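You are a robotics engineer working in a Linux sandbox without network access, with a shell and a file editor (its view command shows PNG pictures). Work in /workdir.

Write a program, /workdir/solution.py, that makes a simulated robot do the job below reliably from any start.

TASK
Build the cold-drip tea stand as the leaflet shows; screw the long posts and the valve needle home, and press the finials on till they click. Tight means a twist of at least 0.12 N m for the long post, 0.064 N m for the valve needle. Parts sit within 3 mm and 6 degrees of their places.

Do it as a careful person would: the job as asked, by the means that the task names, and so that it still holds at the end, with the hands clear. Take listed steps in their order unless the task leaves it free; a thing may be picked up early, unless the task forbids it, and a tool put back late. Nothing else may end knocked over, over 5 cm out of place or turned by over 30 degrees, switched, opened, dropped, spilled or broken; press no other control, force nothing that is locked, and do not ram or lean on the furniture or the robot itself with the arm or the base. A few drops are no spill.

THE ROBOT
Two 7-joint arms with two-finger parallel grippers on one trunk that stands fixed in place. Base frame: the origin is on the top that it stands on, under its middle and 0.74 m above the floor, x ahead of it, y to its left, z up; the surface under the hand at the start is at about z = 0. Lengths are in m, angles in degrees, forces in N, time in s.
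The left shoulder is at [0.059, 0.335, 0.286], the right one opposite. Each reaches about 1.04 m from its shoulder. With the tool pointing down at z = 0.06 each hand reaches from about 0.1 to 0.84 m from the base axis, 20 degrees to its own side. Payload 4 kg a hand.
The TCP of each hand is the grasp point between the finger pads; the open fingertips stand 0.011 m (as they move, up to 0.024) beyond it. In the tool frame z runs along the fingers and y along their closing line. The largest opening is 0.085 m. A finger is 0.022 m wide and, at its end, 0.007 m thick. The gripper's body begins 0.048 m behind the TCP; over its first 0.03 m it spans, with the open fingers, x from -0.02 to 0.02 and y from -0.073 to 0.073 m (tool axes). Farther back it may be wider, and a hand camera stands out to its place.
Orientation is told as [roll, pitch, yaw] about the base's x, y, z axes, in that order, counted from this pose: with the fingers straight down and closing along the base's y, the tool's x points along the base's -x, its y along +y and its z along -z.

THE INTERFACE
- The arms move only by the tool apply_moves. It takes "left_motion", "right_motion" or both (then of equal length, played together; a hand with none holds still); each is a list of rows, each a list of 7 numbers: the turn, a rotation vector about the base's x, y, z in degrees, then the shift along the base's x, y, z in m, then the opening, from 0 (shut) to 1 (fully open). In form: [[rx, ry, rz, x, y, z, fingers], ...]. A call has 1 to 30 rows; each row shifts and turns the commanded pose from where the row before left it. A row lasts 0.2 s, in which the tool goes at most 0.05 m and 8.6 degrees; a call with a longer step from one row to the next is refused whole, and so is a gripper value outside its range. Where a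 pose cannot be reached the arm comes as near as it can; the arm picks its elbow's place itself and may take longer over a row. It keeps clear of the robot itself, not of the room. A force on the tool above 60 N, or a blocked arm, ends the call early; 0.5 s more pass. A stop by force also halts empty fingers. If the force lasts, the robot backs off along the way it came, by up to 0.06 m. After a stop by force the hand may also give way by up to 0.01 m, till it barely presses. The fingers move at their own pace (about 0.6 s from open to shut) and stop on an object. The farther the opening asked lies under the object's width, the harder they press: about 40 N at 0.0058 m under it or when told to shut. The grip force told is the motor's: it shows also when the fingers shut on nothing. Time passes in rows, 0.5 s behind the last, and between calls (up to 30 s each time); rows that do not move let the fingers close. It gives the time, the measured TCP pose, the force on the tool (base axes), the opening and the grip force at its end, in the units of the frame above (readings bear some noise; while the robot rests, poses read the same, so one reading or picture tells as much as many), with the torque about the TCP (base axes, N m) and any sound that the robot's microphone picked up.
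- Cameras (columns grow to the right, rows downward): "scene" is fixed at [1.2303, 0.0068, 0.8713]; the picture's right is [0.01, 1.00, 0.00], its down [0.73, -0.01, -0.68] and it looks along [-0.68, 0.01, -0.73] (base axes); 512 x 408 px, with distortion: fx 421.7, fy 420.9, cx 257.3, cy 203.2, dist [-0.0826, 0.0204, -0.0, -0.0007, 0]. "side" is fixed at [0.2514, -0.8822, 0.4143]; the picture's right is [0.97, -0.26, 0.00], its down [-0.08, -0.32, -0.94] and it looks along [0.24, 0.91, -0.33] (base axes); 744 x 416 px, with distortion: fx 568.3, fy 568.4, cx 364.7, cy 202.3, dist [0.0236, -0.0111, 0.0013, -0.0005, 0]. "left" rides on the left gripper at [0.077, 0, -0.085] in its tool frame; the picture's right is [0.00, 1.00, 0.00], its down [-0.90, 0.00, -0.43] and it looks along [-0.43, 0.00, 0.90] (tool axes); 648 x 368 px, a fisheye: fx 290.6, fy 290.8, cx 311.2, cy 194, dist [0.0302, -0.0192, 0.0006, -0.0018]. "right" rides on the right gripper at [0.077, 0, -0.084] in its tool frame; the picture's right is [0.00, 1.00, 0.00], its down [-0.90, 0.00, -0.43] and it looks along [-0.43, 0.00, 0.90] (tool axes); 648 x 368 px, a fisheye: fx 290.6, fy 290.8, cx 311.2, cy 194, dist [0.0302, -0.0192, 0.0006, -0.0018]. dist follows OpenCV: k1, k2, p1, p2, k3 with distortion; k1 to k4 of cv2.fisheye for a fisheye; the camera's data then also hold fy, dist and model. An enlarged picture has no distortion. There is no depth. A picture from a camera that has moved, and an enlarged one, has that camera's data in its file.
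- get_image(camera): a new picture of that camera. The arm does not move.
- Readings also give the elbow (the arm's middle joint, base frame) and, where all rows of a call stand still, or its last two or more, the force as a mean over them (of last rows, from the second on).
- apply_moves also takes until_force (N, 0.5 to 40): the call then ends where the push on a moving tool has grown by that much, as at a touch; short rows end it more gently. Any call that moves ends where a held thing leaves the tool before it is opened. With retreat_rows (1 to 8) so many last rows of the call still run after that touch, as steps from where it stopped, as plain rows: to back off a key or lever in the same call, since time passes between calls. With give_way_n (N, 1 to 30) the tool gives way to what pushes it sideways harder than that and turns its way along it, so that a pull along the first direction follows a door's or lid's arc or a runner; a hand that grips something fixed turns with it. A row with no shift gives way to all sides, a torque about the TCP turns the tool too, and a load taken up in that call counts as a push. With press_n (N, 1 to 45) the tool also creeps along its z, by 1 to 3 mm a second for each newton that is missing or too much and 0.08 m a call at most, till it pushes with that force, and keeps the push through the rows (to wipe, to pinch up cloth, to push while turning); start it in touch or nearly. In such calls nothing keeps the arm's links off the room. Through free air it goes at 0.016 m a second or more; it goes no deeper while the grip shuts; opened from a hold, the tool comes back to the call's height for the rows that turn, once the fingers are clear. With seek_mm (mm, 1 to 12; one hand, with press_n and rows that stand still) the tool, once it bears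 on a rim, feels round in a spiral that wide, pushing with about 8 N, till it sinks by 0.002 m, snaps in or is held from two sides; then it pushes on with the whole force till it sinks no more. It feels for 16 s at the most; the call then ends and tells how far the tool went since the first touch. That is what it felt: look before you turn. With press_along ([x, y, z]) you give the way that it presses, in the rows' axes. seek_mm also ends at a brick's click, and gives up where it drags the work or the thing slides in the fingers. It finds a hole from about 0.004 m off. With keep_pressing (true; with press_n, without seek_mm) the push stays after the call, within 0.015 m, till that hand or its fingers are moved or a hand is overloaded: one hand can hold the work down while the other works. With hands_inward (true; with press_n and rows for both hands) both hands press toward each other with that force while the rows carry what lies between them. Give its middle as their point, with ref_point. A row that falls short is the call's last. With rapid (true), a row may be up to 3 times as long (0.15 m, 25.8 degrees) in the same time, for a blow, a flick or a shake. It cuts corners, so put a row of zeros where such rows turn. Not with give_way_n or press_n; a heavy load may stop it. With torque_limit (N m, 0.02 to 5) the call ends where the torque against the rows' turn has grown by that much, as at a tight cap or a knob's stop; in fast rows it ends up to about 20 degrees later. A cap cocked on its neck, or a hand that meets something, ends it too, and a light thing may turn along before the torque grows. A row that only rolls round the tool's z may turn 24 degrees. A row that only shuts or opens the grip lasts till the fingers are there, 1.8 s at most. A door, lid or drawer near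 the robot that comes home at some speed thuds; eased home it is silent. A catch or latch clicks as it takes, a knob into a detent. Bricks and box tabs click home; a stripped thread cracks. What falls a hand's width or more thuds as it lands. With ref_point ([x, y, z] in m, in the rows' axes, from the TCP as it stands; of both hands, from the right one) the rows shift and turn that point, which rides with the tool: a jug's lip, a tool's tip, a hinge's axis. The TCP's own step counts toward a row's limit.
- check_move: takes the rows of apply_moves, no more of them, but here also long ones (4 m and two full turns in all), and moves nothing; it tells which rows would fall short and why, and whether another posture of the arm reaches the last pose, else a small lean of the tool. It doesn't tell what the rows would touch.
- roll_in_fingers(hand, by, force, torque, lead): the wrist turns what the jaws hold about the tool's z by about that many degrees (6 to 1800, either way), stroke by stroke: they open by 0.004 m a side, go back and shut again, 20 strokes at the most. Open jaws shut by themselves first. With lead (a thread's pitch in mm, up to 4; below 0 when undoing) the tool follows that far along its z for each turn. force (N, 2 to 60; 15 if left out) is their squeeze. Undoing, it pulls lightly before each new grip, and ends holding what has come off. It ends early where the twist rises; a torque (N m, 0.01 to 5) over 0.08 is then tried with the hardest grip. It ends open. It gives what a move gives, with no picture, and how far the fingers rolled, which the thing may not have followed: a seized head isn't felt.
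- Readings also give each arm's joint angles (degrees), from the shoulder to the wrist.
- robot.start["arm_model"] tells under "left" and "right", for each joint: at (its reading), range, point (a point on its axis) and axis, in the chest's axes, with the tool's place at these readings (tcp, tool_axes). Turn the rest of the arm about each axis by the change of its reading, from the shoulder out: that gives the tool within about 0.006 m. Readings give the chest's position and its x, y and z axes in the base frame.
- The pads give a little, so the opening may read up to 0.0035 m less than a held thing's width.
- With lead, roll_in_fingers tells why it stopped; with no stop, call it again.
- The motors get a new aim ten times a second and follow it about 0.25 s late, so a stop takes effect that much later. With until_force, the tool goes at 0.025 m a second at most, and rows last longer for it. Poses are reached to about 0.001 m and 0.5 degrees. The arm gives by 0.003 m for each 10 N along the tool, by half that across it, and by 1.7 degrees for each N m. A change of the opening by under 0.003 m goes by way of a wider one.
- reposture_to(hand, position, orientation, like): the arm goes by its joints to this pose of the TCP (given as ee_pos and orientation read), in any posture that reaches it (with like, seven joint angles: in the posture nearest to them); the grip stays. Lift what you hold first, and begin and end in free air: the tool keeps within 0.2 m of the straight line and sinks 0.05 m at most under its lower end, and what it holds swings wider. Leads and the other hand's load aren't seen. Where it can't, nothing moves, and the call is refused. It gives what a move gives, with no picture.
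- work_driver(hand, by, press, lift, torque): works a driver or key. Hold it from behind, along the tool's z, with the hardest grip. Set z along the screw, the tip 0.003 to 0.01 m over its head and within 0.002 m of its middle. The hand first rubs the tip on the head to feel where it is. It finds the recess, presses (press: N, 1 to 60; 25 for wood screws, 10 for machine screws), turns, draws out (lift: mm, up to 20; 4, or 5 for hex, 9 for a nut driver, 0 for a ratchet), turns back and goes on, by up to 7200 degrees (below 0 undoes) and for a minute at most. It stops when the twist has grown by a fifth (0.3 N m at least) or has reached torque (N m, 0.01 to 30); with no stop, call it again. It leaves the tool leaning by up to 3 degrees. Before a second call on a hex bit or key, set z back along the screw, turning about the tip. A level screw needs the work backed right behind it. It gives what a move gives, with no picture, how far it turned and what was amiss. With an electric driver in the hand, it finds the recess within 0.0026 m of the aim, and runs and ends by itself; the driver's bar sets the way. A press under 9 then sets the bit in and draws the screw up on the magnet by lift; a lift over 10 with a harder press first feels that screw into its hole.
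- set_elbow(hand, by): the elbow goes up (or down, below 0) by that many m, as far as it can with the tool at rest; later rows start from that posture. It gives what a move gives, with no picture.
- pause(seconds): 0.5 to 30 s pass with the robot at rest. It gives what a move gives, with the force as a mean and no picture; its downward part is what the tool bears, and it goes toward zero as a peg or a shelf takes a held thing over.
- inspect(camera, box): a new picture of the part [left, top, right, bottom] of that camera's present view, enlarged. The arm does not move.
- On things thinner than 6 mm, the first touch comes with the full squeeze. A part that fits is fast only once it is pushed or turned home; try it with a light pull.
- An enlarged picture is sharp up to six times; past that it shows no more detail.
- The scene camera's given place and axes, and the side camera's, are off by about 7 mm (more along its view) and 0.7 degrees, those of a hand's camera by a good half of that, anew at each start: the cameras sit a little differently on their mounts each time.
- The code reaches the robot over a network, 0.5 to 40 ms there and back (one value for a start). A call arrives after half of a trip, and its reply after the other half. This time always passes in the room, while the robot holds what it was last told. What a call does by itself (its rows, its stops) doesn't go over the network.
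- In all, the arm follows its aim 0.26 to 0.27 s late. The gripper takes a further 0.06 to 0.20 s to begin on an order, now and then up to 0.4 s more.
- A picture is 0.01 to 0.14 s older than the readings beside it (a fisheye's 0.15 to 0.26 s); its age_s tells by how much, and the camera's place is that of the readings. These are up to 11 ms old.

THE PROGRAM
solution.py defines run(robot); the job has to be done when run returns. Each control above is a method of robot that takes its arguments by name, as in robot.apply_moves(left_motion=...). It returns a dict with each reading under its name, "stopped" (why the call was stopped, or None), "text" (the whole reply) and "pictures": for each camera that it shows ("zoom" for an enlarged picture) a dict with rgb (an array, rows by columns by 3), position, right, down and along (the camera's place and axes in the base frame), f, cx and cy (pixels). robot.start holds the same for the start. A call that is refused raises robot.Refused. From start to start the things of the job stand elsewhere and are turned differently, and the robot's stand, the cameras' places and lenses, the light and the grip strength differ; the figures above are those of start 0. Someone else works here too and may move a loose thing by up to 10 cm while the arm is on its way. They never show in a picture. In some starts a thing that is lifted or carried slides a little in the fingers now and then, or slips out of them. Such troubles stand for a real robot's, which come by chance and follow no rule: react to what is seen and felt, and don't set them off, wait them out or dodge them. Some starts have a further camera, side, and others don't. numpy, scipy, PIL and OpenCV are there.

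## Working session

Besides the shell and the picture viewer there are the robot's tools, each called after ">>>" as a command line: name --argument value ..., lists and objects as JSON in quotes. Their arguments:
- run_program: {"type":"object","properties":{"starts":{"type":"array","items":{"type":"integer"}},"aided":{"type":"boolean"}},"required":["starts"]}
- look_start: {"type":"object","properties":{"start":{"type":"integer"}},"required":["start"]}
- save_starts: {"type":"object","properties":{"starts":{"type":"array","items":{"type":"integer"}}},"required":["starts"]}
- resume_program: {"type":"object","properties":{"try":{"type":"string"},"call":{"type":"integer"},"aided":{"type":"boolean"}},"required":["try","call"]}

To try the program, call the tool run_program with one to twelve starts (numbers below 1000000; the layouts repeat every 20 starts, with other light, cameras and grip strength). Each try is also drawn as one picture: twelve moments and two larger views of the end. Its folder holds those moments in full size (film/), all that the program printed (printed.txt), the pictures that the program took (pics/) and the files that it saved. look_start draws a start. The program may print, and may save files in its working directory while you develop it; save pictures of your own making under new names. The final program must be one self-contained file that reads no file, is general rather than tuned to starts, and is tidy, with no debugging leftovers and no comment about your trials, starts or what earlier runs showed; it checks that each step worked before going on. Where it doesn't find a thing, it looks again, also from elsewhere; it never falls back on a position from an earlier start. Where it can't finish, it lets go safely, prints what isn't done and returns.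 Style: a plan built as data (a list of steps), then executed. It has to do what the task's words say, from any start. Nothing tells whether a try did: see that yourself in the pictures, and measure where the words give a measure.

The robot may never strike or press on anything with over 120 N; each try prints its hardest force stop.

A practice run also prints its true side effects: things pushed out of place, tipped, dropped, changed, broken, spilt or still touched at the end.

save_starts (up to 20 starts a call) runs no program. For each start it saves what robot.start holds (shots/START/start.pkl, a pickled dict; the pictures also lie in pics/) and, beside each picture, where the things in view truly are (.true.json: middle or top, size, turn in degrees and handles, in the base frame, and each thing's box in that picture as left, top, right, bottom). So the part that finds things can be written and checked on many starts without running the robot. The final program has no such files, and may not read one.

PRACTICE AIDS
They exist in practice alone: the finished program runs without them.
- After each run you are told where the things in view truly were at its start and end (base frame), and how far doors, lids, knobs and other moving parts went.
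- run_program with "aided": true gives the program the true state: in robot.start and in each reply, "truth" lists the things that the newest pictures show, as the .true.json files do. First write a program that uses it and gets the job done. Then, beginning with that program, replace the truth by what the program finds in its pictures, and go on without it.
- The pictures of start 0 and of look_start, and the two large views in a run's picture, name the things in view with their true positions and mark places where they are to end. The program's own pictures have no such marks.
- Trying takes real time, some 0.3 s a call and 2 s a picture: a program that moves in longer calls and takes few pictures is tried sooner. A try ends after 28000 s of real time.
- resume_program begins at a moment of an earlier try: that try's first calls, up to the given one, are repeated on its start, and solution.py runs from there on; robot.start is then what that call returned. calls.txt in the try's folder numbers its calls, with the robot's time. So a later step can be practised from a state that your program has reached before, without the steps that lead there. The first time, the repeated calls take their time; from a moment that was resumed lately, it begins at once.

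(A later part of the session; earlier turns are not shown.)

```bash
cd /workdir && cat dev/harness.py dev/fake.py dev/lib.py dev/why.py dev/sv.py dev/t4.py dev/e_needle.py lg.sh
```

```text
import pickle, time, traceback, resource, builtins
np.set_printoptions(precision=4, suppress=True, linewidth=200)
LOG = open("log.txt", "w", buffering=1)
TEXT = open("texts.txt", "w", buffering=1)
STATE = dict(clock=0.0, truth=[], n=0, depth=0)
def log(*a):
    print(f"[{STATE['n']:4d} {STATE['clock']:6.1f}]" + "  " * STATE["depth"], *a, file=LOG)
def say(*a):
    builtins.print(f"[{STATE['n']}]", *a); log("SAY", *a)
    STATE["said"] = STATE.get("said", 0) + 1
    if STATE["said"] > int(CFG.get("TROUBLES", 99)): raise RuntimeError("enough trouble")
def P(p):
    if p is None: return "None"
    return f"({p[0,3]*1000:.1f},{p[1,3]*1000:.1f},{p[2,3]*1000:.1f} z=({p[0,2]:.3f},{p[1,2]:.3f},{p[2,2]:.3f}) h{heading(p):.1f})"
def brief(x):
    if isinstance(x, Arm): return x.hand
    if isinstance(x, Thing): return f"{x.name}{P(x.pose)}s{x.score:.2f}"
    if isinstance(x, Step): return f"{x.part}@{x.x},{x.z}"
    if isinstance(x, Grasp): return f"Grasp(t{x.tilt} o{x.opening*1000:.0f} held{P(x.held)})"
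    if isinstance(x, View): return f"view{getattr(x,'n','?')}"
    if isinstance(x, np.ndarray): return P(x) if x.shape == (4, 4) else str(x.round(4)) if x.size < 8 else "array"
    if isinstance(x, (list, tuple)): return "[" + ",".join(brief(y) for y in x) + "]" if len(x) < 5 else f"list{len(x)}"
    if isinstance(x, float): return f"{x:.3f}"
    if callable(x) or isinstance(x, (Shape, Camera, Room)): return "."
    return str(x)[:60]
class Logged:
    def __init__(s, robot):
        s._r = robot; s.start = robot.start; s.Refused = robot.Refused
    def __getattr__(s, name):
        f = getattr(s._r, name)
        def call(**kw):
            try: r = f(**kw)
            except Exception as e:
                STATE["n"] = s._r._n - 1; log("!!", name, repr(e)[:300]); raise
            STATE["n"] = s._r._n - 1; STATE["clock"] = r.get("clock", STATE["clock"])
            if r.get("truth"): STATE["truth"] = r["truth"]
            if name == "check_move":
                if "fall short" in r["text"]: log("check_move:", r["text"][:300].replace("\n", " | "))
                return r
            if name == "inspect": return r
            if STATE["clock"] > float(CFG.get("CLOCK", 1e9)): raise RuntimeError("out of time")
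            if r["stopped"] or "press_n" in kw: print(STATE["n"], r["text"], "\n", file=TEXT)
            hands = [kw["hand"]] if "hand" in kw else [h for h in HANDS if h + "_motion" in kw]
            opts = {k: (round(v, 3) if isinstance(v, float) else v) for k, v in kw.items() if "motion" not in k and k not in ("hand", "position", "orientation", "like", "press_along")}
            for h in hands:
                rows = np.array(kw.get(h + "_motion", [[0] * 7]))
                log(f"{name[:5]} {h[0].upper()} n{len(rows)} d{(rows[:,3:6].sum(0)*1000).round(1)}", opts or "", "->", (np.array(r[h + "_ee_pos"]) * 1000).round(1), np.array(r[h + "_orientation"]).round(1),
                    f"w{r[h+'_grip_width']*1000:.1f} g{r[h+'_gripper_force']:.0f} F{np.array(r[h+'_force']).round(1)} Tz{r[h+'_torque'][2]:.2f}", "STOP " + r["stopped"] if r["stopped"] else "")
            known = ("left joints allow", "right joints allow", "clock", "left_", "right_", "chest", "stopped", "pictures", "truth", "text")
            extra = {k: v for k, v in r.items() if not k.startswith(known)}
            lines = [l for l in r["text"].split("\n") if l.strip() and not l.startswith(known)]
            if extra or lines: log("    extra", extra, lines)
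            return r
        return call
def traced(cls, name, after=None, enter=False):
    f = getattr(cls, name) if isinstance(cls, type) else cls[name]
    def g(*a, **kw):
        args = " ".join(brief(x) for x in (a[1:] if isinstance(cls, type) else a))
        if enter: log(">", name, args)
        t = time.process_time(); STATE["depth"] += 1
        try: r = f(*a, **kw)
        except Trouble as e:
            STATE["depth"] -= 1; log("<", name, "TROUBLE", e); raise
        STATE["depth"] -= 1
        log("<", name, "" if enter else args, "=", brief(r), f"cpu{time.process_time()-t:.1f}")
        if after: after(r, *a)
        return r
    setattr(cls, name, g) if isinstance(cls, type) else cls.__setitem__(name, g)
VIEWS = open("views.pkl", "wb")
_look = Arm.look
def look(s, point, radius):
    v = _look(s, point, radius); v.n = STATE["n"]
    pickle.dump(dict(n=v.n, hand=s.hand, tool=s.tool, width=s.width, mount=s.camera.mount, mat=s.camera.mat_colour, given=v.given, f=v.focal, c=v.centre,
                     load=s.load and s.load.name, held=s.held, truth=STATE["truth"], things=[(t.name, t.pose) for t in BUILDER[0].things() if t.name in SHAPES],
                     built=len(BUILDER[0].built)), VIEWS); VIEWS.flush()
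    log("look", s.hand, (np.array(point) * 1000).round(), f"r{radius*1000:.0f} dist{np.linalg.norm(v.eye-point)*1000:.0f} f{v.focal:.0f}")
    return v
Arm.look = look
def near_truth(point, reach=0.03):
    T = STATE["truth"]; T = T["things"] if isinstance(T, dict) else T
    for t in T:
        d = np.array(t["centre"]) - point
        if np.linalg.norm(d) < reach: log("      truth", t["name"], (d * 1000).round(1), "yaw", t.get("yaw"), "tilt", t.get("tilt"), "z", t.get("foot_top_z"))
def stock(r, b, *a):
    for t in b.loose: log("   ", brief(t), f"tilt{t.tilt:.0f}")
BUILDER = []
for _n in ("get_bearings", "study", "fetch", "pick", "insert", "screw_home", "reposition", "set_down", "carry_out", "park", "finish", "lay_plinth"):
    if _n == "park": continue
    if hasattr(Builder, _n): traced(Builder, _n, enter=True)
traced(Builder, "take_stock", stock, enter=True)
traced(Builder, "confirm", lambda r, b, arm, part: near_truth(part.middle))
traced(Builder, "measure_load", lambda r, b, arm, *a: (log("      held", P(arm.held)), near_truth(apply(arm.tool @ arm.held, arm.load.shape.middle))))
traced(Builder, "check_fit", lambda r, b, arm, step, part: near_truth(apply(b.built[0].pose @ step.seat, part.shape.middle), 0.012))
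for _n in ("choose_grasp", "measure_stand", "measure_seat", "calibrate_on", "carry"):
    traced(Builder, _n)
traced(globals(), "calibrate")
_fit_pose = fit_pose
def fit_pose(shape, views, start, *a, **kw):
    r = _fit_pose(shape, views, start, *a, **kw)
    if sys._getframe(1).f_code.co_name != "refine":
        who = sys._getframe(1).f_code.co_name; who = sys._getframe(2).f_code.co_name if who == "fit_built" else who
        log("fit", who, f"q{r[1]:.2f} d", ((r[0] - start)[:3, 3] * 1000).round(1), "rot", turn_between(start, r[0]).round(1))
    return r
import sys
class Saver(pickle.Pickler):
    def persistent_id(s, o):
        if isinstance(o, Logged): return ("robot",)
        if isinstance(o, type) and globals().get(o.__name__) is o and o.__module__ == Builder.__module__: return ("class", o.__name__)
        if isinstance(o, Shape):
            for k, v in SHAPES.items():
                if v is o: return ("shape", k)
class Loader(pickle.Unpickler):
    def persistent_load(s, i):
        return s.robot if i[0] == "robot" else globals()[i[1]] if i[0] == "class" else SHAPES[i[1]]
_carry_out = Builder.carry_out
def carry_out(s, step):
    k = PLAN.index(step)
    if k < len(s.done): return True
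    if k >= int(CFG.get("STOP", 99)): return False
    ok = _carry_out(s, step)
    if ok:
        replies = [a.reply for a in s.arms]
        for a in s.arms: a.reply = None
        with open(f"ck{k+1:02d}_{STATE['n']}.pkl", "wb") as f: Saver(f).dump(s.__dict__)
        for a, r in zip(s.arms, replies): a.reply = r
    return ok
Builder.carry_out = carry_out
_init = Builder.__init__
def init(s, robot):
    BUILDER.append(s)
    if "RESUME" in CFG:
        L = Loader(open("/workdir/" + CFG["RESUME"], "rb")); L.robot = robot; s.__dict__.update(L.load()); s.done = PLAN[:len(s.done)]
        if "after_resume" in globals(): after_resume(s, robot)
    else: _init(s, robot)
Builder.__init__ = init
_run = run
def run(robot):
    global print
    print = lambda *a, **kw: builtins.print(*a, **kw) if "file" in kw else say(*a)
    t = time.process_time()
    try: _run(Logged(robot))
    except Exception:
        log(traceback.format_exc()); builtins.print(traceback.format_exc()[-900:])
    builtins.print(f"clock {STATE['clock']:.0f} calls {STATE['n']} cpu {time.process_time()-t:.0f} mem {resource.getrusage(0).ru_maxrss//1024}")
# the planner against a kinematic stand-in for the robot
exec(open('/workdir/dev/lib.py').read())
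import time
SC=pickle.load(open('/workdir/dev/scenes.pkl','rb'))
class Fake:
    Refused=RuntimeError
    def __init__(s,i):
        s.start=pickle.load(open(f'/workdir/shots/{i}/start.pkl','rb'))
        s.K={h:Kinematics(s.start,h) for h in HANDS}; s.q={h:np.radians(s.start[h+'_joint angles']) for h in HANDS}
        s.cmd={h:s.K[h].forward(s.q[h])[0] for h in HANDS}; s.w={h:.085 for h in HANDS}; s.part=0; s.t=0; s.n=0; s.rep=0
        s.start.update(s.reply()); s.floor=None
    def reply(s,stopped=None):
        r=dict(stopped=stopped,text='',clock=s.t); s.n+=1
        for h in HANDS:
            T=s.K[h].forward(s.q[h])[0]
            r.update({h+'_ee_pos':T[:3,3],h+'_orientation':Rotation.from_matrix((T@DOWN)[:3,:3]).as_euler('xyz',degrees=True),h+'_joint angles':np.degrees(s.q[h]),h+'_grip_width':s.w[h],h+'_force':[0,0,0],h+'_torque':[0,0,0],h+'_gripper_force':0})
        return r
    def apply_moves(s,left_motion=None,right_motion=None,until_force=None,**kw):
        h='left' if left_motion else 'right'; rows=left_motion or right_motion; assert len(rows)<=30
        for r in rows:
            assert np.linalg.norm(r[3:6])<=.05 and np.linalg.norm(r[:3])<=8.6,r
            nxt=nudged(s.cmd[h],np.r_[r[3:6],np.radians(r[:3])])
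            if until_force and 0<-r[5]<0.0021 and r is rows[-2 if len(rows)>1 else -1] and s.w[h]<r[6]*.085+1 and r[6]==0: return s.reply('touch')
            s.cmd[h]=nxt; s.t+=max(.2,np.linalg.norm(r[3:6])/.025 if until_force else 0)
            for _ in range(3): s.q[h]=np.clip(s.q[h]+s.K[h].step(s.q[h],s.cmd[h])[0],*np.radians(s.start["arm_model"][h]["range"]).T)
            s.w[h]=max(r[6]*.085,s.part if r[6]==0 else 0)
        s.t+=.5
        return s.reply()
    def check_move(s,**kw): return dict(text='ok')
    def roll_in_fingers(s,hand,**kw):
        s.t+=110; s.w[hand]+=.01; r=s.reply('the twist at the wrist rose to the torque asked for'); r['fingers rolled']=1400; return r
    def reposture_to(s,hand,position,orientation,like):
        s.q[hand]=np.radians(like); s.cmd[hand]=s.K[hand].forward(s.q[hand])[0]; s.t+=4; s.rep+=1; return s.reply()
def look(s,point,radius): s.robot.pics=getattr(s.robot,'pics',0)+1; return 'view'
Arm.look=look
class Dry(Builder):
    def __init__(s,robot,i,spin=None):
        super().__init__(robot); s.robot=robot; s.i=i; s.log=[]; s.spin=spin
    def get_bearings(s):
        for arm in s.arms: arm.travel(glide(arm.aim, moved(arm.aim, UP * max(0.37 - arm.aim[2, 3], 0))))
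        n=len(s.overview(0)); d=SC[s.i]
        T=Table.__new__(Table); T.__dict__.update(d['table']); T.things=[Thing("table", np.eye(4), margin=0.0), Thing("mat", T.mat, Shape(Solid(rod(1, -20, MAT_TOP / MM), ("mat",), core=T.half / MM)), margin=0.0)]
        s.table=T; s.leaflet=Thing('leaflet',d['leaflet'],margin=6*MM)
        P=[p for k,p in d['parts'] if k=='plinth'][0]; c=[]
        for arm in s.arms:
            first = heading(arm.home @ DOWN)
            c.append(sum(bool(s.view(arm, P[:3, 3], 0.14, reach, first + spin)) for reach, spin in ((0.4, -90), (0.29, 0), (0.31, 90))))
        s.log.append(f'views {n} {c}')
        s.loose=[Thing(k,p) for k,p in d['parts']]
        for t in s.loose:
            if t.name=='needle': s.fixtures.append(Thing("holder", standing(t.pose[:3, 3])))
            if s.spin is not None and 80<t.tilt<100 or s.spin is not None and t.tilt==76: t.pose=tipped(t.shape,t.pose,'z',s.spin)
    def confirm(s,arm,part): arm.look(0,0); s.robot.part=GRIPS[part.name][0]*MM; return True
    def study(s,arm,part):
        first = heading(arm.aim @ DOWN)
        n=sum(bool(s.view(arm, part.middle, part.shape.reach + 0.04, 0.2, first + spin)) for spin in (0, 70, 140))
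        if n<3: s.log.append(f'(study {n})')
        part.studied=True; return True
    def measure_load(s,arm,view): return arm.tool@arm.held
    def measure_seat(s,view,step,screens): return s.built[0].pose@step.seat
    def check_fit(s,arm,*a): arm.look(0,0); return True
    def take_stock(s,*a): pass
    def pick(s,arm,part,grasp):
        c=min(s.room(arm,without=part).clearance(column(grasp.tool,STANDOFF),tool_cloud(grasp.opening)),default=.02)
        r=super().pick(arm,part,grasp)
        s.log.append(f"{part.name[:5]}:{arm.hand[0].upper()}{grasp.tilt or ''}"+('' if grasp.opening-GRIPS[part.name][0]*MM>.012 or grasp.opening==WIDEST else 'n')+('' if r else '?'))
        if VERB: print(part.name,arm.hand,grasp.tilt,'held',(grasp.held[:3,3]*1000).round(1),'clear',round(c*1000,1),np.degrees(arm.joints).round())
        return r
    def set_down(s,arm,targets):
        super().set_down(arm,targets); s.log.append('(down)')
VERB=os.environ.get('V')
if __name__=='__main__':
  for a in sys.argv[1:]:
    i=int(a); t=time.time(); R=Fake(i); b=Dry(R,i,float(os.environ['SPIN']) if 'SPIN' in os.environ else None)
    for step in PLAN:
        if not b.carry_out(step): b.log.append('FAILED '+step.part); break
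    b.finish(); print(i,*b.log,f'| robot {R.t:.0f}s calls {R.n} pics {R.pics} rep {R.rep} cpu {time.time()-t:.0f}s',flush=True)
import pickle,glob,json,sys,os
for f in sorted(glob.glob('/workdir/src/m*.py')): exec(compile(open(f).read(),f,'exec'))
np.set_printoptions(precision=4,suppress=True,linewidth=170)
def draw(view,items,scale=1):
    im=cv2.resize(view.image.astype(np.uint8)[:,:,::-1],None,fx=scale,fy=scale,interpolation=cv2.INTER_CUBIC).copy()
    for shape,place in items:
        idx,uv,ac,m=edge_points(view,shape,place)
        for p in uv: cv2.circle(im,tuple(np.round(((p+.5)*scale-.5)*16).astype(int)),12,(255,0,255),-1,cv2.LINE_AA,4)
    return im
def grid(ims,cols,w,out):
    ims=[cv2.resize(i,(w,int(i.shape[0]*w/i.shape[1])),interpolation=cv2.INTER_AREA) for i in ims]
    h=max(i.shape[0] for i in ims)
    ims=[np.vstack([i,np.zeros((h-i.shape[0],w,3),np.uint8)]) for i in ims]
    while len(ims)%cols: ims.append(ims[0]*0)
    cv2.imwrite(out,np.vstack([np.hstack(ims[k:k+cols]) for k in range(0,len(ims),cols)]))
def survey(i):
    return pickle.load(open(sorted(glob.glob(f'/workdir/runs/01[12]_start{i}/survey.pkl'))[0],'rb'))
def ray(v,uv):
    d=np.r_[(np.array(uv)-v.centre)/v.focal,1]; return v.eye,unit(v.pose[:3,:3]@d)
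def tri(obs):
    A=np.zeros((3,3));b=np.zeros(3)
    for v,uv in obs:
        o,d=ray(v,uv); M=np.eye(3)-np.outer(d,d); A+=M; b+=M@o
    return np.linalg.solve(A,b)
def onplane(v,uv,z):
    o,d=ray(v,uv); return o+d*(z-o[2])/d[2]
NAMES={'stand plinth':'plinth','cork coaster':'coaster','white beaker':'beaker','stand shelf':'shelf','short post':'short post','green dripper':'dripper','leaf strainer':'strainer','red spreader':'spreader','water tank':'tank','tank lid':'lid','long post':'long post','brass finial':'finial'}
def truth(i):
    out={}
    for f in glob.glob(f'/workdir/shots/{i}/pics/*.true.json'):
        for t in json.load(open(f))['things']: out[(t['name'],tuple(t['centre']))]=dict(t,kind=NAMES[t['name']])
    return list(out.values())
def views_of(i,cams=None):
    cams=cams or {h:Camera() for h in HANDS}; out=[]
    for z in survey(i)['views'][:12]:
        T=z['tool'][z['hand']] if isinstance(z['tool'],dict) else z['tool']
        v=View(z,cams[z['hand']],T,0.085); v.hand=z['hand']; v.tag=z['tag']; out.append(v)
    for h in HANDS: cams[h].mat_colour=mat_colour([v for v in out if v.hand==h and v.tag=='survey'])
    return cams,out
def calibrated(i):
    M=pickle.load(open('/workdir/dev/mounts.pkl','rb'))[i]
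    return views_of(i,{h:Camera(M[h]) for h in HANDS})
PAL={"mat":(90,60,30),"table":(60,90,90),"floor":(0,50,50),"white":(255,255,255),"black":(0,0,0),"steel":(140,140,140),"glass":(255,220,0),"wood":(120,190,240),"glossy wood":(220,200,255),"shaded wood":(40,100,180),"dark wood":(160,0,160),"brass":(0,255,255),"green":(0,200,0),"leaves":(120,255,160),"red":(0,0,255),"orange":(0,140,255)}
def classmap(v):
    return sum(v.colours[k][...,None]/255*np.array(c) for k,c in PAL.items()).clip(0,255).astype(np.uint8)
def run_views(run):
    out={}; f=open(f'/workdir/runs/{run}/views.pkl','rb')
    while True:
        try: d=pickle.load(f)
        except EOFError: break
        out[d['n']]=d
    g=sorted(glob.glob(f'/workdir/runs/{run}/pics/*_zoom.png'),key=lambda f:int(os.path.basename(f).split('_')[0]))
    if len(g)!=len(out): print('pics',len(g),'views',len(out))
    for d,f in zip(list(out.values())[::-1],g[::-1]): d['file']=f
    return out
def load_view(run,d):
    rgb=cv2.imread(d['file'])[:,:,::-1]; G=d['given']
    v=View(dict(rgb=rgb,f=d['f'],cx=d['c'][0],cy=d['c'][1],right=G[:3,0],down=G[:3,1],along=G[:3,2],position=G[:3,3]),Camera(d['mount'],d['mat']),d['tool'],d['width']); v.d=d; v.n=d['n']
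    return v
exec(open('/workdir/dev/fake.py').read().split("if __name__")[0])
i,n=int(sys.argv[1]),int(sys.argv[2])
R=Fake(i); b=Dry(R,i)
for step in PLAN[:n]: assert b.carry_out(step)
step=PLAN[n]; seats=b.seats(step); rise=(step.rise+step.thread)*MM
for part in [t for t in b.loose if t.name==step.part]:
  print(part.name,part.middle,part.tilt)
  for arm in b.arms:
    room=b.room(arm,without=part)
    for tilt in UPRIGHT_TILTS+STEEP_TILTS:
        G=[g for c,g in grasps(part,(tilt,),UP,b.table)]
        if not G: print(arm.hand,tilt,'no grasp'); continue
        A=[g for g in G if arm.model.strain(g.tool)+arm.model.strain(moved(g.tool,UP*STANDOFF))<np.inf]
        B=[g for g in A if room.crowding(column(g.tool,STANDOFF),tool_cloud(g.opening))<np.inf]
        B2=[g for g in B if min(part.shape.gap(apply(inverse(part.pose) @ p, tool_cloud(g.opening)[:, :3])).min() for p in column(g.tool,STANDOFF))>=0]
        C=[g for g in B2[:6] if b.room(arm).route(arm.model,arm.joints,arm.aim,moved(g.tool,UP*STANDOFF),tool_cloud(g.opening),column(g.tool,STANDOFF))]
        P=list(b.placings(arm,room,part,G[0].held,seats,rise))
        print(arm.hand,tilt,'grasps',len(G),'reach',len(A),'free',len(B),len(B2),'routed',len(C),'placings',len(P),(G[0].held[:3,3]*1000).round(1))
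# sv.py run n1 n2 ... : views with what the program believed
exec(open('/workdir/dev/lib.py').read())
run=sys.argv[1]; V=run_views(run); ims=[]
for n in sys.argv[2:]:
    v=load_view(run,V[int(n)]); d=v.d
    items=[(SHAPES[k],p) for k,p in d['things'] if k in GRIPS and not os.environ.get('RAW')]
    if d['load'] and not os.environ.get('RAW'): items.append((SHAPES[d['load']],d['tool']@d['held']))
    im=draw(v,items); cv2.putText(im,n,(5,20),0,.7,(0,255,255),2); ims.append(im)
c=int(os.environ.get('C',3)); grid(ims,c,min(648,1800//c),'/workdir/pics/sv.png')
exec(open('/workdir/dev/lib.py').read())
import time
ORDER=['plinth','shelf','shelf','dripper','spreader','needle','coaster','long post','long post','beaker','lid','short post','short post','strainer','tank','finial','finial']
for i in map(int,sys.argv[1:]):
    cams,V=calibrated(i); V=V[:6]; t0=time.time()
    mat=Table(V); L,q=find_leaflet(V)
    S=Search(V,mat,*WORK_AREA); S.claim(LEAFLET_FACE,L@LEAFLET_LEAN); tr=truth(i); line=f'{i}:'; items=[]; sc=[]
    for n in ORDER:
        P,s=S.find(n)
        if P is None: line+=f' [{n} NONE]'; continue
        S.claim(SHAPES[n],P); items.append((SHAPES[n],P)); c=apply(P,SHAPES[n].middle); tilt=angle(P[:3,2],UP); sc.append(int(s*100))
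        if n=='needle':
            if tilt>6: line+=f' [needle {np.round(c,3)} T{tilt:.0f}]'
            continue
        t=min((t for t in tr if t['kind']==n),key=lambda t:np.linalg.norm(c-t['centre'])); e=np.linalg.norm(c-t['centre'])*1000
        if e>4 or abs(tilt-t['tilt'])>6: line+=f" [{n} e{e:.0f} T{tilt:.0f}/{t['tilt']} s{s:.2f}]"
    print(line,'|',*sc,f'{time.time()-t0:.0f}s',flush=True)
    grid([draw(v,items)[:520] for v in V],3,648,f'pics/det{i}.png')
import numpy as np
np.set_printoptions(precision=3, suppress=True, linewidth=200)
def run(robot):
    LOG=open("log.txt","w",buffering=1)
    S=dict(r=robot.start)
    def show(tag,r):
        S['r']=r
        print(tag,round(r['clock'],1),(np.array(r['left_ee_pos'])*1000).round(1),r['left_orientation'],'q7',r['left_joint angles'][6],'w',r['left_grip_width'],'F',r['left_force'],'T',r['left_torque'],r.get('heard'),r['stopped'],file=LOG)
        return r
    def mv(tag,rows,**kw): return show(tag,robot.apply_moves(left_motion=[list(map(float,x)) for x in rows],**kw))
    def tank():
        r=robot.inspect(camera='left',box=[230,120,400,290])
        T=r['truth']; T=T['things'] if isinstance(T,dict) else T
        print('   ',[(t['name'],t['yaw'],t['centre']) for t in T if t['name'] in('water tank','stand plinth')],file=LOG)
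    def torque(n=6):
        t=[robot.pause(seconds=.5)['left_torque'][2] for _ in range(n)]
        print('    Tz',np.round(np.mean(t),3),t,file=LOG)
    op=.028/.085
    def back():
        mv('open',[[0,0,0,0,0,0,op]]*2)
        d=S['r']['left_joint angles'][6]
        r=mv('probe',[[0,0,5,0,0,0,op]]*2); sign=np.sign(r['left_joint angles'][6]-d)
        go=140-sign*r['left_joint angles'][6]; n=int(abs(go)/23)+1
        mv('back',[[0,0,go/n,0,0,0,op]]*n)
        mv('shut',[[0,0,0,0,0,0,0]]*2)
    show('start',robot.start); tank(); torque()
    for k in range(10):
        back()
        r=mv('stroke',[[0,0,0,0,0,0,0]]*2+[[0,0,-10,0,0,0,0]]*28,press_n=10,torque_limit=0.09,keep_pressing=True)
        torque(4); tank()
        if r['stopped']: print(r['text'],file=LOG)
        if r['stopped'] and k>1: break
    for lim in (.09,.12,.15):
        back()
        r=mv('tight %.2f'%lim,[[0,0,0,0,0,0,0]]*5+[[0,0,-3,0,0,0,0]]*25,press_n=10,torque_limit=lim,keep_pressing=True)
        torque(6); tank()
    mv('open',[[0,0,0,0,0,0,op]]*2)
    mv('up',[[0,0,0,0,0,.01,op]]*6); tank()
#!/bin/bash
# lg.sh run from to
awk -v a=${2:-0} -v b=${3:-99999} '{n=substr($0,2,4)+0} n>=a && n<=b' runs/$1/log.txt | grep -v 'joints allow a turn about the tool.s z of": \[[-0-9., ]*\]} \["[a-z]* joints allow[^"]*"\]$' | grep -v '> park\|< park\|< pick\|< fetch\|< carry \|< measure_load\|< measure_stand' | sed -e 's/  */ /g' -e 's/stopped in row//; s/: the force on the tool changed by as much as was.*//; s/ cpu0\.[0-9]//; s/ z=(-\?0.000,-\?0.000,1.000)//g' | cut -c1-${W:-190}
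```

View /workdir/start0/pics/000_scene.png

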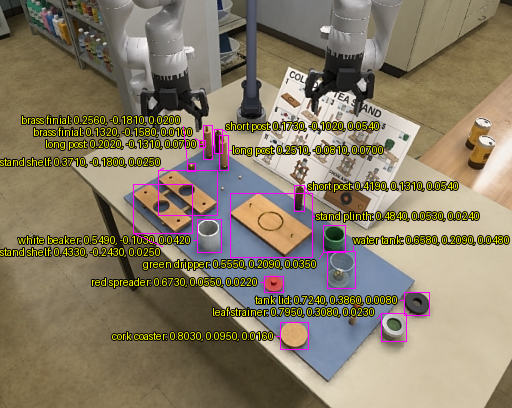

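```bash
cd /workdir && ls runs runs/015_start0 | head -70; cat runs/016_start0/log.txt | cut -c1-260 | head -90; nproc; free -m
```

```text
runs:
002_start0
003_start0
004_start0
005_start0
006_start0
007_start0
008_start1
008_start2
008_start3
009_start0
010_start0
010_start20
010_start40
010_start60
011_start0
011_start1
011_start2
011_start3
011_start4
011_start5
011_start6
011_start7
011_start8
011_start9
012_start10
012_start11
012_start12
012_start13
012_start14
012_start15
012_start16
012_start17
012_start18
012_start19
013_start0
014_start0
015_start0
016_start0

runs/015_start0:
calls.txt
ck12_17.pkl
ck13_47.pkl
ck14_78.pkl
ck15_95.pkl
ck16_142.pkl
ck17_161.pkl
film
film.png
log.txt
pics
printed.txt
solution.py
texts.txt
views.pkl
start 939.0 [484.   50.6 313.4] [-0.1, 0.1, 178.8] q7 -41.9 w 0.0171 F [1.2, -0.6, 0.1] T [0.04, -0.03, 0.01] None None
    [('stand plinth', 45.0, [0.484, 0.053, 0.024]), ('water tank', -145.0, [0.484, 0.051, 0.245])]
    Tz 0.01 [0.02, -0.01, 0.01, 0.02, 0.02, 0.0]
open 946.3 [484.   50.6 313.3] [-0.1, 0.1, 178.8] q7 -41.9 w 0.0279 F [0.0, -0.3, -0.1] T [-0.04, -0.01, -0.01] None None
probe 947.3 [483.9  51.5 313.5] [-0.1, 0.1, -170.8] q7 -51.2 w 0.0279 F [0.5, 1.2, -0.1] T [-0.01, 0.04, 0.01] None None
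back 949.0 [482.6  50.3 314.3] [-0.1, -0.2, -81.9] q7 -113.5 w 0.0279 F [-0.1, 0.6, -0.2] T [0.01, 0.01, -0.01] None None
shut 950.3 [483.5  51.2 313.9] [-0.2, -0.2, -82.4] q7 -112.8 w 0.0176 F [0.7, -0.4, 0.5] T [0.0, -0.05, 0.0] None None
stroke 958.5 [483.5  50.5 312.8] [-0.3, -0.2, -2.1] q7 141.2 w 0.0176 F [-1.1, 0.5, 9.3] T [0.06, 0.14, -0.01] None None
    Tz 0.008 [0.0, 0.0, -0.01, 0.04]
    [('stand plinth', 45.0, [0.484, 0.052, 0.024]), ('water tank', -146.0, [0.485, 0.05, 0.244])]
open 963.9 [483.1  51.4 306.5] [-0.3, 0.2, -2.1] q7 141.3 w 0.028 F [0.7, 0.2, -0.2] T [0.0, 0.01, 0.01] None None
probe 964.8 [483.1  51.2 306.2] [-0.3, 0.2, 7.6] q7 132.5 w 0.028 F [-0.1, 0.8, 0.5] T [0.01, -0.02, 0.0] None None
back 969.7 [483.2  50.4 305.2] [0.0, 0.2, -79.4] q7 -103.2 w 0.028 F [-0.1, 0.2, 0.4] T [0.0, -0.01, 0.02] None None
shut 971.0 [483.2  50.5 305.2] [-0.1, 0.2, -79.5] q7 -103.2 w 0.0173 F [-0.3, 0.5, 0.4] T [-0.04, 0.01, -0.01] None None
stroke 979.3 [483.8  50.9 304.4] [-0.5, -0.1, 0.3] q7 146.6 w 0.0173 F [-0.5, 0.3, 7.6] T [0.07, -0.03, 0.0] None None
    Tz -0.008 [0.02, 0.01, -0.02, -0.04]
    [('stand plinth', 45.0, [0.484, 0.052, 0.024]), ('water tank', -146.0, [0.484, 0.05, 0.244])]
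open 984.6 [483.3  51.1 300. ] [-0.2, 0.1, 0.3] q7 146.5 w 0.0282 F [0.2, 0.0, 5.8] T [0.09, 0.0, 0.02] None None
probe 985.5 [484.   51.8 299.9] [0.0, -0.2, 10.4] q7 136.9 w 0.0282 F [-0.5, 1.3, 4.1] T [0.05, 0.02, -0.07] None None
back 990.6 [483.8  51.3 299.8] [0.1, -0.3, -72.7] q7 -112.7 w 0.0282 F [0.5, 1.6, 4.4] T [0.0, 0.01, -0.06] None None
shut 991.9 [482.7  51.2 297.9] [0.0, -0.2, -72.6] q7 -112.7 w 0.0175 F [0.0, 0.3, 0.5] T [0.02, -0.05, 0.03] None None
stroke 1000.2 [483.6  50.8 296.9] [-0.3, 0.0, 7.2] q7 137.5 w 0.0175 F [0.2, 1.1, 9.2] T [-0.04, 0.2, 0.02] None None
    Tz 0.0 [0.0, 0.0, 0.0, 0.0]
    [('stand plinth', 45.0, [0.484, 0.052, 0.024]), ('water tank', 116.0, [0.483, 0.051, 0.244])]
open 1005.5 [483.2  50.4 293.7] [-0.3, -0.3, 7.1] q7 137.4 w 0.0282 F [0.4, -0.2, 4.5] T [0.01, 0.01, -0.02] None None
probe 1006.5 [483.   50.4 292.4] [-0.4, -0.1, 17.1] q7 128.2 w 0.0282 F [-0.1, 0.2, 3.6] T [0.01, -0.02, -0.02] None None
back 1011.4 [483.3  50.3 291.2] [0.0, -0.2, -74.6] q7 -110.6 w 0.0282 F [0.6, 0.5, 2.7] T [-0.01, 0.07, -0.01] None None
shut 1012.7 [483.2  50.2 291.4] [-0.2, -0.3, -74.4] q7 -110.7 w 0.017 F [0.1, -0.5, 1.6] T [0.0, 0.07, 0.04] None None
stroke 1020.1 [484.1  49.6 290.7] [-0.4, 0.0, 47.8] q7 100.5 w 0.017 F [-1.0, 0.1, 0.7] T [0.01, 0.03, 0.0] None stopped in row 27 (left hand): the torque grew by the amount asked; the commanded pose is now the measured one
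    Tz -0.003 [-0.02, -0.03, 0.03, 0.01]
    [('stand plinth', 45.0, [0.484, 0.052, 0.024]), ('water tank', 33.0, [0.484, 0.05, 0.245])]
clock: 1020.1
left_ee_pos: [0.4841, 0.0496, 0.2907]
left_orientation: [-0.4, 0.0, 47.8]
left_force: [-1.0, 0.1, 0.7]
left_torque: [0.01, 0.03, 0.0]
left_grip_width: 0.017
left_gripper_force: 39.9
left_joint angles: [35.7, 27.8, 4.0, 72.8, -2.0, 79.1, 100.5]
left_elbow: [0.2244, 0.2197, 0.6568]
right_ee_pos: [0.4717, -0.4539, 0.3917]
right_orientation: [0.2, -0.2, 162.9]
right_force: [-1.0, 0.2, 0.3]
right_torque: [-0.02, 0.0, 0.01]
right_grip_width: 0.0853
right_gripper_force: 0.1
right_joint angles: [-17.0, 16.1, -0.4, 71.8, 0.3, 92.3, -0.4]
right_elbow: [0.1691, -0.3686, 0.6913]
left joints allow a turn about the tool's z of: [120.0, -320.0]
chest position: [-0.0001, 0.0001, 0.2857]
chest axes: [[1.0, 0.0, 0.0], [0.0, 1.0, 0.0], [0.0, 0.0, 1.0]]
stopped in row 27 (left hand): the torque grew by the amount asked; the commanded pose is now the measured one
open 1025.4 [484.   49.4 291. ] [-0.5, 0.0, 47.7] q7 100.5 w 0.0276 F [-0.5, 0.2, 0.7] T [-0.05, -0.01, 0.01] None None
probe 1026.4 [484.   49.4 291. ] [-0.5, 0.0, 57.6] q7 91.2 w 0.0276 F [0.2, 0.9, 0.5] T [0.02, -0.01, -0.03] None None
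back 1030.7 [484.2  49.1 291. ] [-0.3, -0.1, -71.1] q7 -113.4 w 0.0276 F [-0.2, 0.7, 0.2] T [0.03, 0.02, 0.01] None None
shut 1032.0 [484.1  49.2 291.3] [-0.3, -0.1, -71.2] q7 -113.5 w 0.0176 F [-0.3, -0.6, 1.8] T [0.01, 0.01, -0.03] None None
tight 0.09 1033.9 [484.2  48.9 291.3] [-0.3, -0.1, -72.6] q7 -112.4 w 0.0176 F [-0.1, -0.7, 0.5] T [0.02, 0.0, -0.02] None stopped in row 7 (left hand): the torque grew by the amount asked; the commanded pose is now the measured one
    Tz 0.005 [-0.05, 0.01, 0.02, 0.06, -0.01, 0.0]
    [('stand plinth', 45.0, [0.484, 0.052, 0.024]), ('water tank', -84.0, [0.484, 0.049, 0.245])]
open 1041.3 [484.4  49.1 291.6] [-0.2, -0.2, -72.6] q7 -112.4 w 0.0276 F [0.1, 0.9, 0.7] T [-0.03, 0.02, 0.0] None None
probe 1042.2 [484.4  49.2 291.6] [-0.2, -0.2, -62.5] q7 -121.4 w 0.0276 F [1.5, -0.3, -0.4] T [-0.02, 0.02, 0.0] None None
back 1043.1 [484.2  48.9 291.5] [-0.1, -0.3, -43.8] q7 -135.0 w 0.0276 F [-0.1, -0.1, 2.2] T [0.0, -0.05, -0.03] None None
shut 1044.7 [484.1  48.8 291.5] [-0.1, -0.2, -43.9] q7 -135.1 w 0.0172 F [-0.4, 0.6, 0.4] T [0.0, 0.0, 0.0] None None
tight 0.12 1047.0 [484.6  49.4 291.5] [-0.1, -0.4, -50.8] q7 -128.9 w 0.0172 F [-1.6, -0.3, 1.1] T [0.0, 0.02, -0.01] None stopped in row 8 (left hand): the torque grew by the amount asked; the commanded pose is now the measured one
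    Tz 0.005 [0.01, -0.01, 0.03, 0.04, -0.05, 0.01]
    [('stand plinth', 45.0, [0.484, 0.052, 0.024]), ('water tank', -62.0, [0.484, 0.05, 0.245])]
open 1054.4 [484.6  49.2 291.8] [-0.1, -0.3, -50.7] q7 -129.0 w 0.0272 F [-0.8, -0.1, 0.8] T [0.04, 0.04, 0.04] None None
probe 1055.4 [484.3  49.2 291.8] [-0.1, -0.3, -40.5] q7 -138.3 w 0.0272 F [-0.7, 0.7, -0.5] T [0.0, 0.0, 0.04] None None
back 1056.1 [484.3  49.1 291.8] [-0.1, -0.3, -39.2] q7 -139.5 w 0.0272 F [-0.1, -0.4, 0.9] T [-0.01, 0.0, 0.0] None None
shut 1057.7 [484.4  49.1 291.7] [-0.1, -0.4, -39.2] q7 -139.5 w 0.0176 F [-0.6, -0.2, 0.5] T [-0.01, -0.01, 0.0] None None
tight 0.15 1067.0 [485.8  49.9 291.6] [-0.1, -0.5, -113.8] q7 -74.2 w 0.0176 F [-0.7, -0.3, 8.7] T [-0.08, 0.05, 0.05] None None
    Tz 0.002 [0.0, 0.01, 0.0, -0.01, 0.03, -0.02]
    [('stand plinth', 45.0, [0.484, 0.052, 0.024]), ('water tank', -125.0, [0.486, 0.051, 0.244])]
open 1074.4 [485.3  50.  288.4] [-0.3, -0.3, -113.8] q7 -74.2 w 0.0273 F [0.5, 0.5, 4.8] T [0.01, -0.04, -0.01] None None
up 1076.2 [484.5  49.3 346.3] [-0.3, -0.3, -113.9] q7 -77.0 w 0.0273 F [-1.2, 0.2, 0.0] T [-0.02, -0.03, 0.0] None None
    [('stand plinth', 45.0, [0.484, 0.052, 0.024]), ('water tank', -125.0, [0.485, 0.05, 0.302])]
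2
               total        used        free      shared  buff/cache   available
Mem:            3984         335        3610          13         260        3649
Swap:              0           0           0
```

```bash
cd /workdir && cat runs/01[345]_start0/log.txt | grep -o 'STOP .*' | sed 's/row [0-9]*//; s/(left hand)\|(right hand)//' | cut -c1-230 | sort | uniq -c | sort -rn | head -20; echo; grep -h -B1 -A2 'seek_mm' runs/01[345]_start0/log.txt | cut -c1-420 | head -40; echo; grep -h 'heard' runs/01[345]_start0/log.txt | cut -c1-200 | head
```

```text
     36 STOP stopped in  : the force on the tool changed by as much as was asked; the commanded pose now lies on the row's line, as far along as the tool got
      2 STOP the twist at the wrist rose to the torque asked for
      2 STOP stopped in  : the held thing left the tool; the commanded pose is now the measured one
      2 STOP stopped in  : it sank and bears again, or is held from two sides; the commanded pose is now the measured one

[ 332  743.4]         extra {"left joints allow a turn about the tool's z of": [270.0, -180.0]} ["left joints allow a turn about the tool's z of: [270.0, -180.0]"]
[ 333  746.9]     apply L n5 d[0. 0. 0.] {'press_n': 10, 'seek_mm': 4} -> [428.5   0.5 194.9] [  1.1   1.6 179.4] w21.9 g40 F[1.7 0.1 1.7] Tz0.01 STOP stopped in row 5 (left hand): it sank and bears again, or is held from two sides; the commanded pose is now the measured one
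[ 333  746.9]         extra {"left joints allow a turn about the tool's z of": [270.0, -180.0], 'the left tool went since the first touch': [-0.0012, 0.002, -0.0081]} ["left joints allow a turn about the tool's z of: [270.0, -180.0]", 'the left tool went since the first touch: [-0.0012, 0.002, -0.0081]']
[ 333  746.9]   < insert  = (430.7,-2.9,136.0 z=(-0.000,0.000,1.000) h179.6) cpu0.5
--
[ 351  773.4]         extra {"left joints allow a turn about the tool's z of": [300.0, -140.0]} ["left joints allow a turn about the tool's z of: [300.0, -140.0]"]
[ 352  790.1]     apply L n5 d[0. 0. 0.] {'press_n': 10, 'seek_mm': 4} -> [481.2  52.4 232.8] [   0.1    1.4 -133. ] w58.1 g40 F[-1.  -0.2  6.8] Tz-0.01 
[ 352  790.1]         extra {"left joints allow a turn about the tool's z of": [300.0, -140.0], 'the left tool went since the first touch': [0.0007, -0.0009, -0.0021]} ["left joints allow a turn about the tool's z of: [300.0, -140.0]", 'the left tool went since the first touch: [0.0007, -0.0009, -0.0021]']
[ 353  791.9]     apply L n6 d[-0.9  1.4 22.7]  -> [479.7  54.6 250.2] [   0.     0.7 -133.3] w58.1 g39 F[-0.2  0.6 -1.2] Tz0.00 
--
[ 360  799.9]         extra {"left joints allow a turn about the tool's z of": [300.0, -140.0]} ["left joints allow a turn about the tool's z of: [300.0, -140.0]"]
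[ 361  816.6]     apply L n5 d[0. 0. 0.] {'press_n': 10, 'seek_mm': 4} -> [489.3  50.  232.5] [   0.    -3.3 -132.7] w58.1 g40 F[-1.1  0.4  6.9] Tz0.00 
[ 361  816.6]         extra {"left joints allow a turn about the tool's z of": [300.0, -140.0], 'the left tool went since the first touch': [0.0014, -0.0005, -0.0046]} ["left joints allow a turn about the tool's z of: [300.0, -140.0]", 'the left tool went since the first touch: [0.0014, -0.0005, -0.0046]']
[ 362  818.4]     apply L n6 d[-2.1  0.5 23. ]  -> [486.9  50.8 249.9] [  -0.4   -3.7 -131.1] w58.1 g40 F[-1.1 -0.3 -1.3] Tz0.04 
--
[ 369  826.9]         extra {"left joints allow a turn about the tool's z of": [300.0, -140.0]} ["left joints allow a turn about the tool's z of: [300.0, -140.0]"]
[ 370  843.6]     apply L n5 d[0. 0. 0.] {'press_n': 10, 'seek_mm': 4} -> [486.7  48.5 232.1] [   0.3   -1.  -131.2] w58.1 g39 F[0.8 0.4 9.5] Tz-0.04 
[ 370  843.6]         extra {"left joints allow a turn about the tool's z of": [300.0, -140.0], 'the left tool went since the first touch': [0.0002, -0.0011, 0.0]} ["left joints allow a turn about the tool's z of: [300.0, -140.0]", 'the left tool went since the first touch: [0.0002, -0.0011, 0.0]']
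[ 371  845.4]     apply L n6 d[-0.3  1.8 22.8]  -> [484.4  50.7 250.6] [  -0.1   -0.6 -133.3] w58.1 g40 F[-0.2  0.8  0.5] Tz0.01 
--
[ 378  854.0]         extra {"left joints allow a turn about the tool's z of": [300.0, -140.0]} ["left joints allow a turn about the tool's z of: [300.0, -140.0]"]
[ 379  870.8]     apply L n5 d[0. 0. 0.] {'press_n': 10, 'seek_mm': 4} -> [485.5  49.6 231.4] [   0.3    3.1 -131.2] w58.1 g39 F[0.5 0.3 8.3] Tz-0.12 
[ 379  870.8]         extra {"left joints allow a turn about the tool's z of": [300.0, -140.0], 'the left tool went since the first touch': [-0.0005, 0.0004, 0.0]} ["left joints allow a turn about the tool's z of: [300.0, -140.0]", 'the left tool went since the first touch: [-0.0005, 0.0004, 0.0]']
[ 380  872.5]     apply L n6 d[ 0.1 -0.3 23.6]  -> [485.4  48.8 249.8] [  -0.3    3.  -133.3] w58.1 g38 F[-0.5  0.7  0.4] Tz0.00 
--
[ 387  880.9]         extra {"left joints allow a turn about the tool's z of": [300.0, -140.0]} ["left joints allow a turn about the tool's z of: [300.0, -140.0]"]
[ 388  897.9]     apply L n5 d[0. 0. 0.] {'press_n': 10, 'seek_mm': 4} -> [485.1  48.2 230.3] [   0.7    8.5 -132.3] w58.1 g39 F[ 0.9 -1.   7. ] Tz0.02 
[ 388  897.9]         extra {"left joints allow a turn about the tool's z of": [300.0, -140.0], 'the left tool went since the first touch': [-0.0006, 0.0005, -0.0002]} ["left joints allow a turn about the tool's z of: [300.0, -140.0]", 'the left tool went since the first touch: [-0.0006, 0.0005, -0.0002]']
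[ 389  899.7]     apply L n6 d[-0.3 -0.4 23.9]  -> [484.   48.3 249.3] [   0.1    8.9 -132.4] w58.1 g39 F[-0.1  1.  -0.1] Tz-0.02 
--
[ 318 1338.8]     apply L n5 d[0. 0. 0.] {'press_n': 8} -> [538.3 103.5 261.4] [  0.   -0.1 148.8] w21.1 g40 F[0.1 1.3 7.2] Tz0.02 
[ 319 1355.6]     apply L n5 d[0. 0. 0.] {'press_n': 10, 'seek_mm': 4} -> [539.9 103.3 261.3] [  0.4   0.  148.2] w21.1 g40 F[-0.1  0.7  7.9] Tz0.01 
[ 319 1355.6]         extra {'the left tool went since the first touch': [0.0016, -0.0001, -0.0001]} ['the left tool went since the first touch: [0.0016, -0.0001, -0.0001]']
[ 320 1356.6]     apply L n2 d[-2.8  0.   2.7]  -> [536.9 103.8 261.1] [  0.   -0.1 149. ] w21.1 g40 F[-0.1 -0.3  2.2] Tz-0.01 
--
[ 155 1216.6]     apply L n5 d[0. 0. 0.] {'press_n': 8} -> [484.   49.8 310.3] [-0.5  1.1 59.2] w55.5 g40 F[ 1.3 -0.6  7.1] Tz0.00 
[ 156 1221.3]     apply L n5 d[0. 0. 0.] {'press_n': 10, 'seek_mm': 4} -> [485.8  48.5 305.3] [ 1.3  0.4 59.3] w55.5 g40 F[-0.4  0.7  1.3] Tz-0.03 STOP stopped in row 5 (left hand): it sank and bears again, or is held from two sides; the commanded pose is now the measured one
[ 156 1221.3]         extra {'the left tool went since the first touch': [0.0017, -0.0013, -0.005]} ['the left tool went since the first touch: [0.0017, -0.0013, -0.005]']
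[ 156 1221.3]   < insert  = (483.7,50.5,276.0 z=(0.000,0.000,1.000) h59.1) cpu0.7

[  42  819.0]         extra {'heard': 'snap'} ['heard: snap']
[  42  819.4]         extra {'heard': 'snap'} ['heard: snap']
[  73  869.6]         extra {'heard': 'snap'} ['heard: snap']
```

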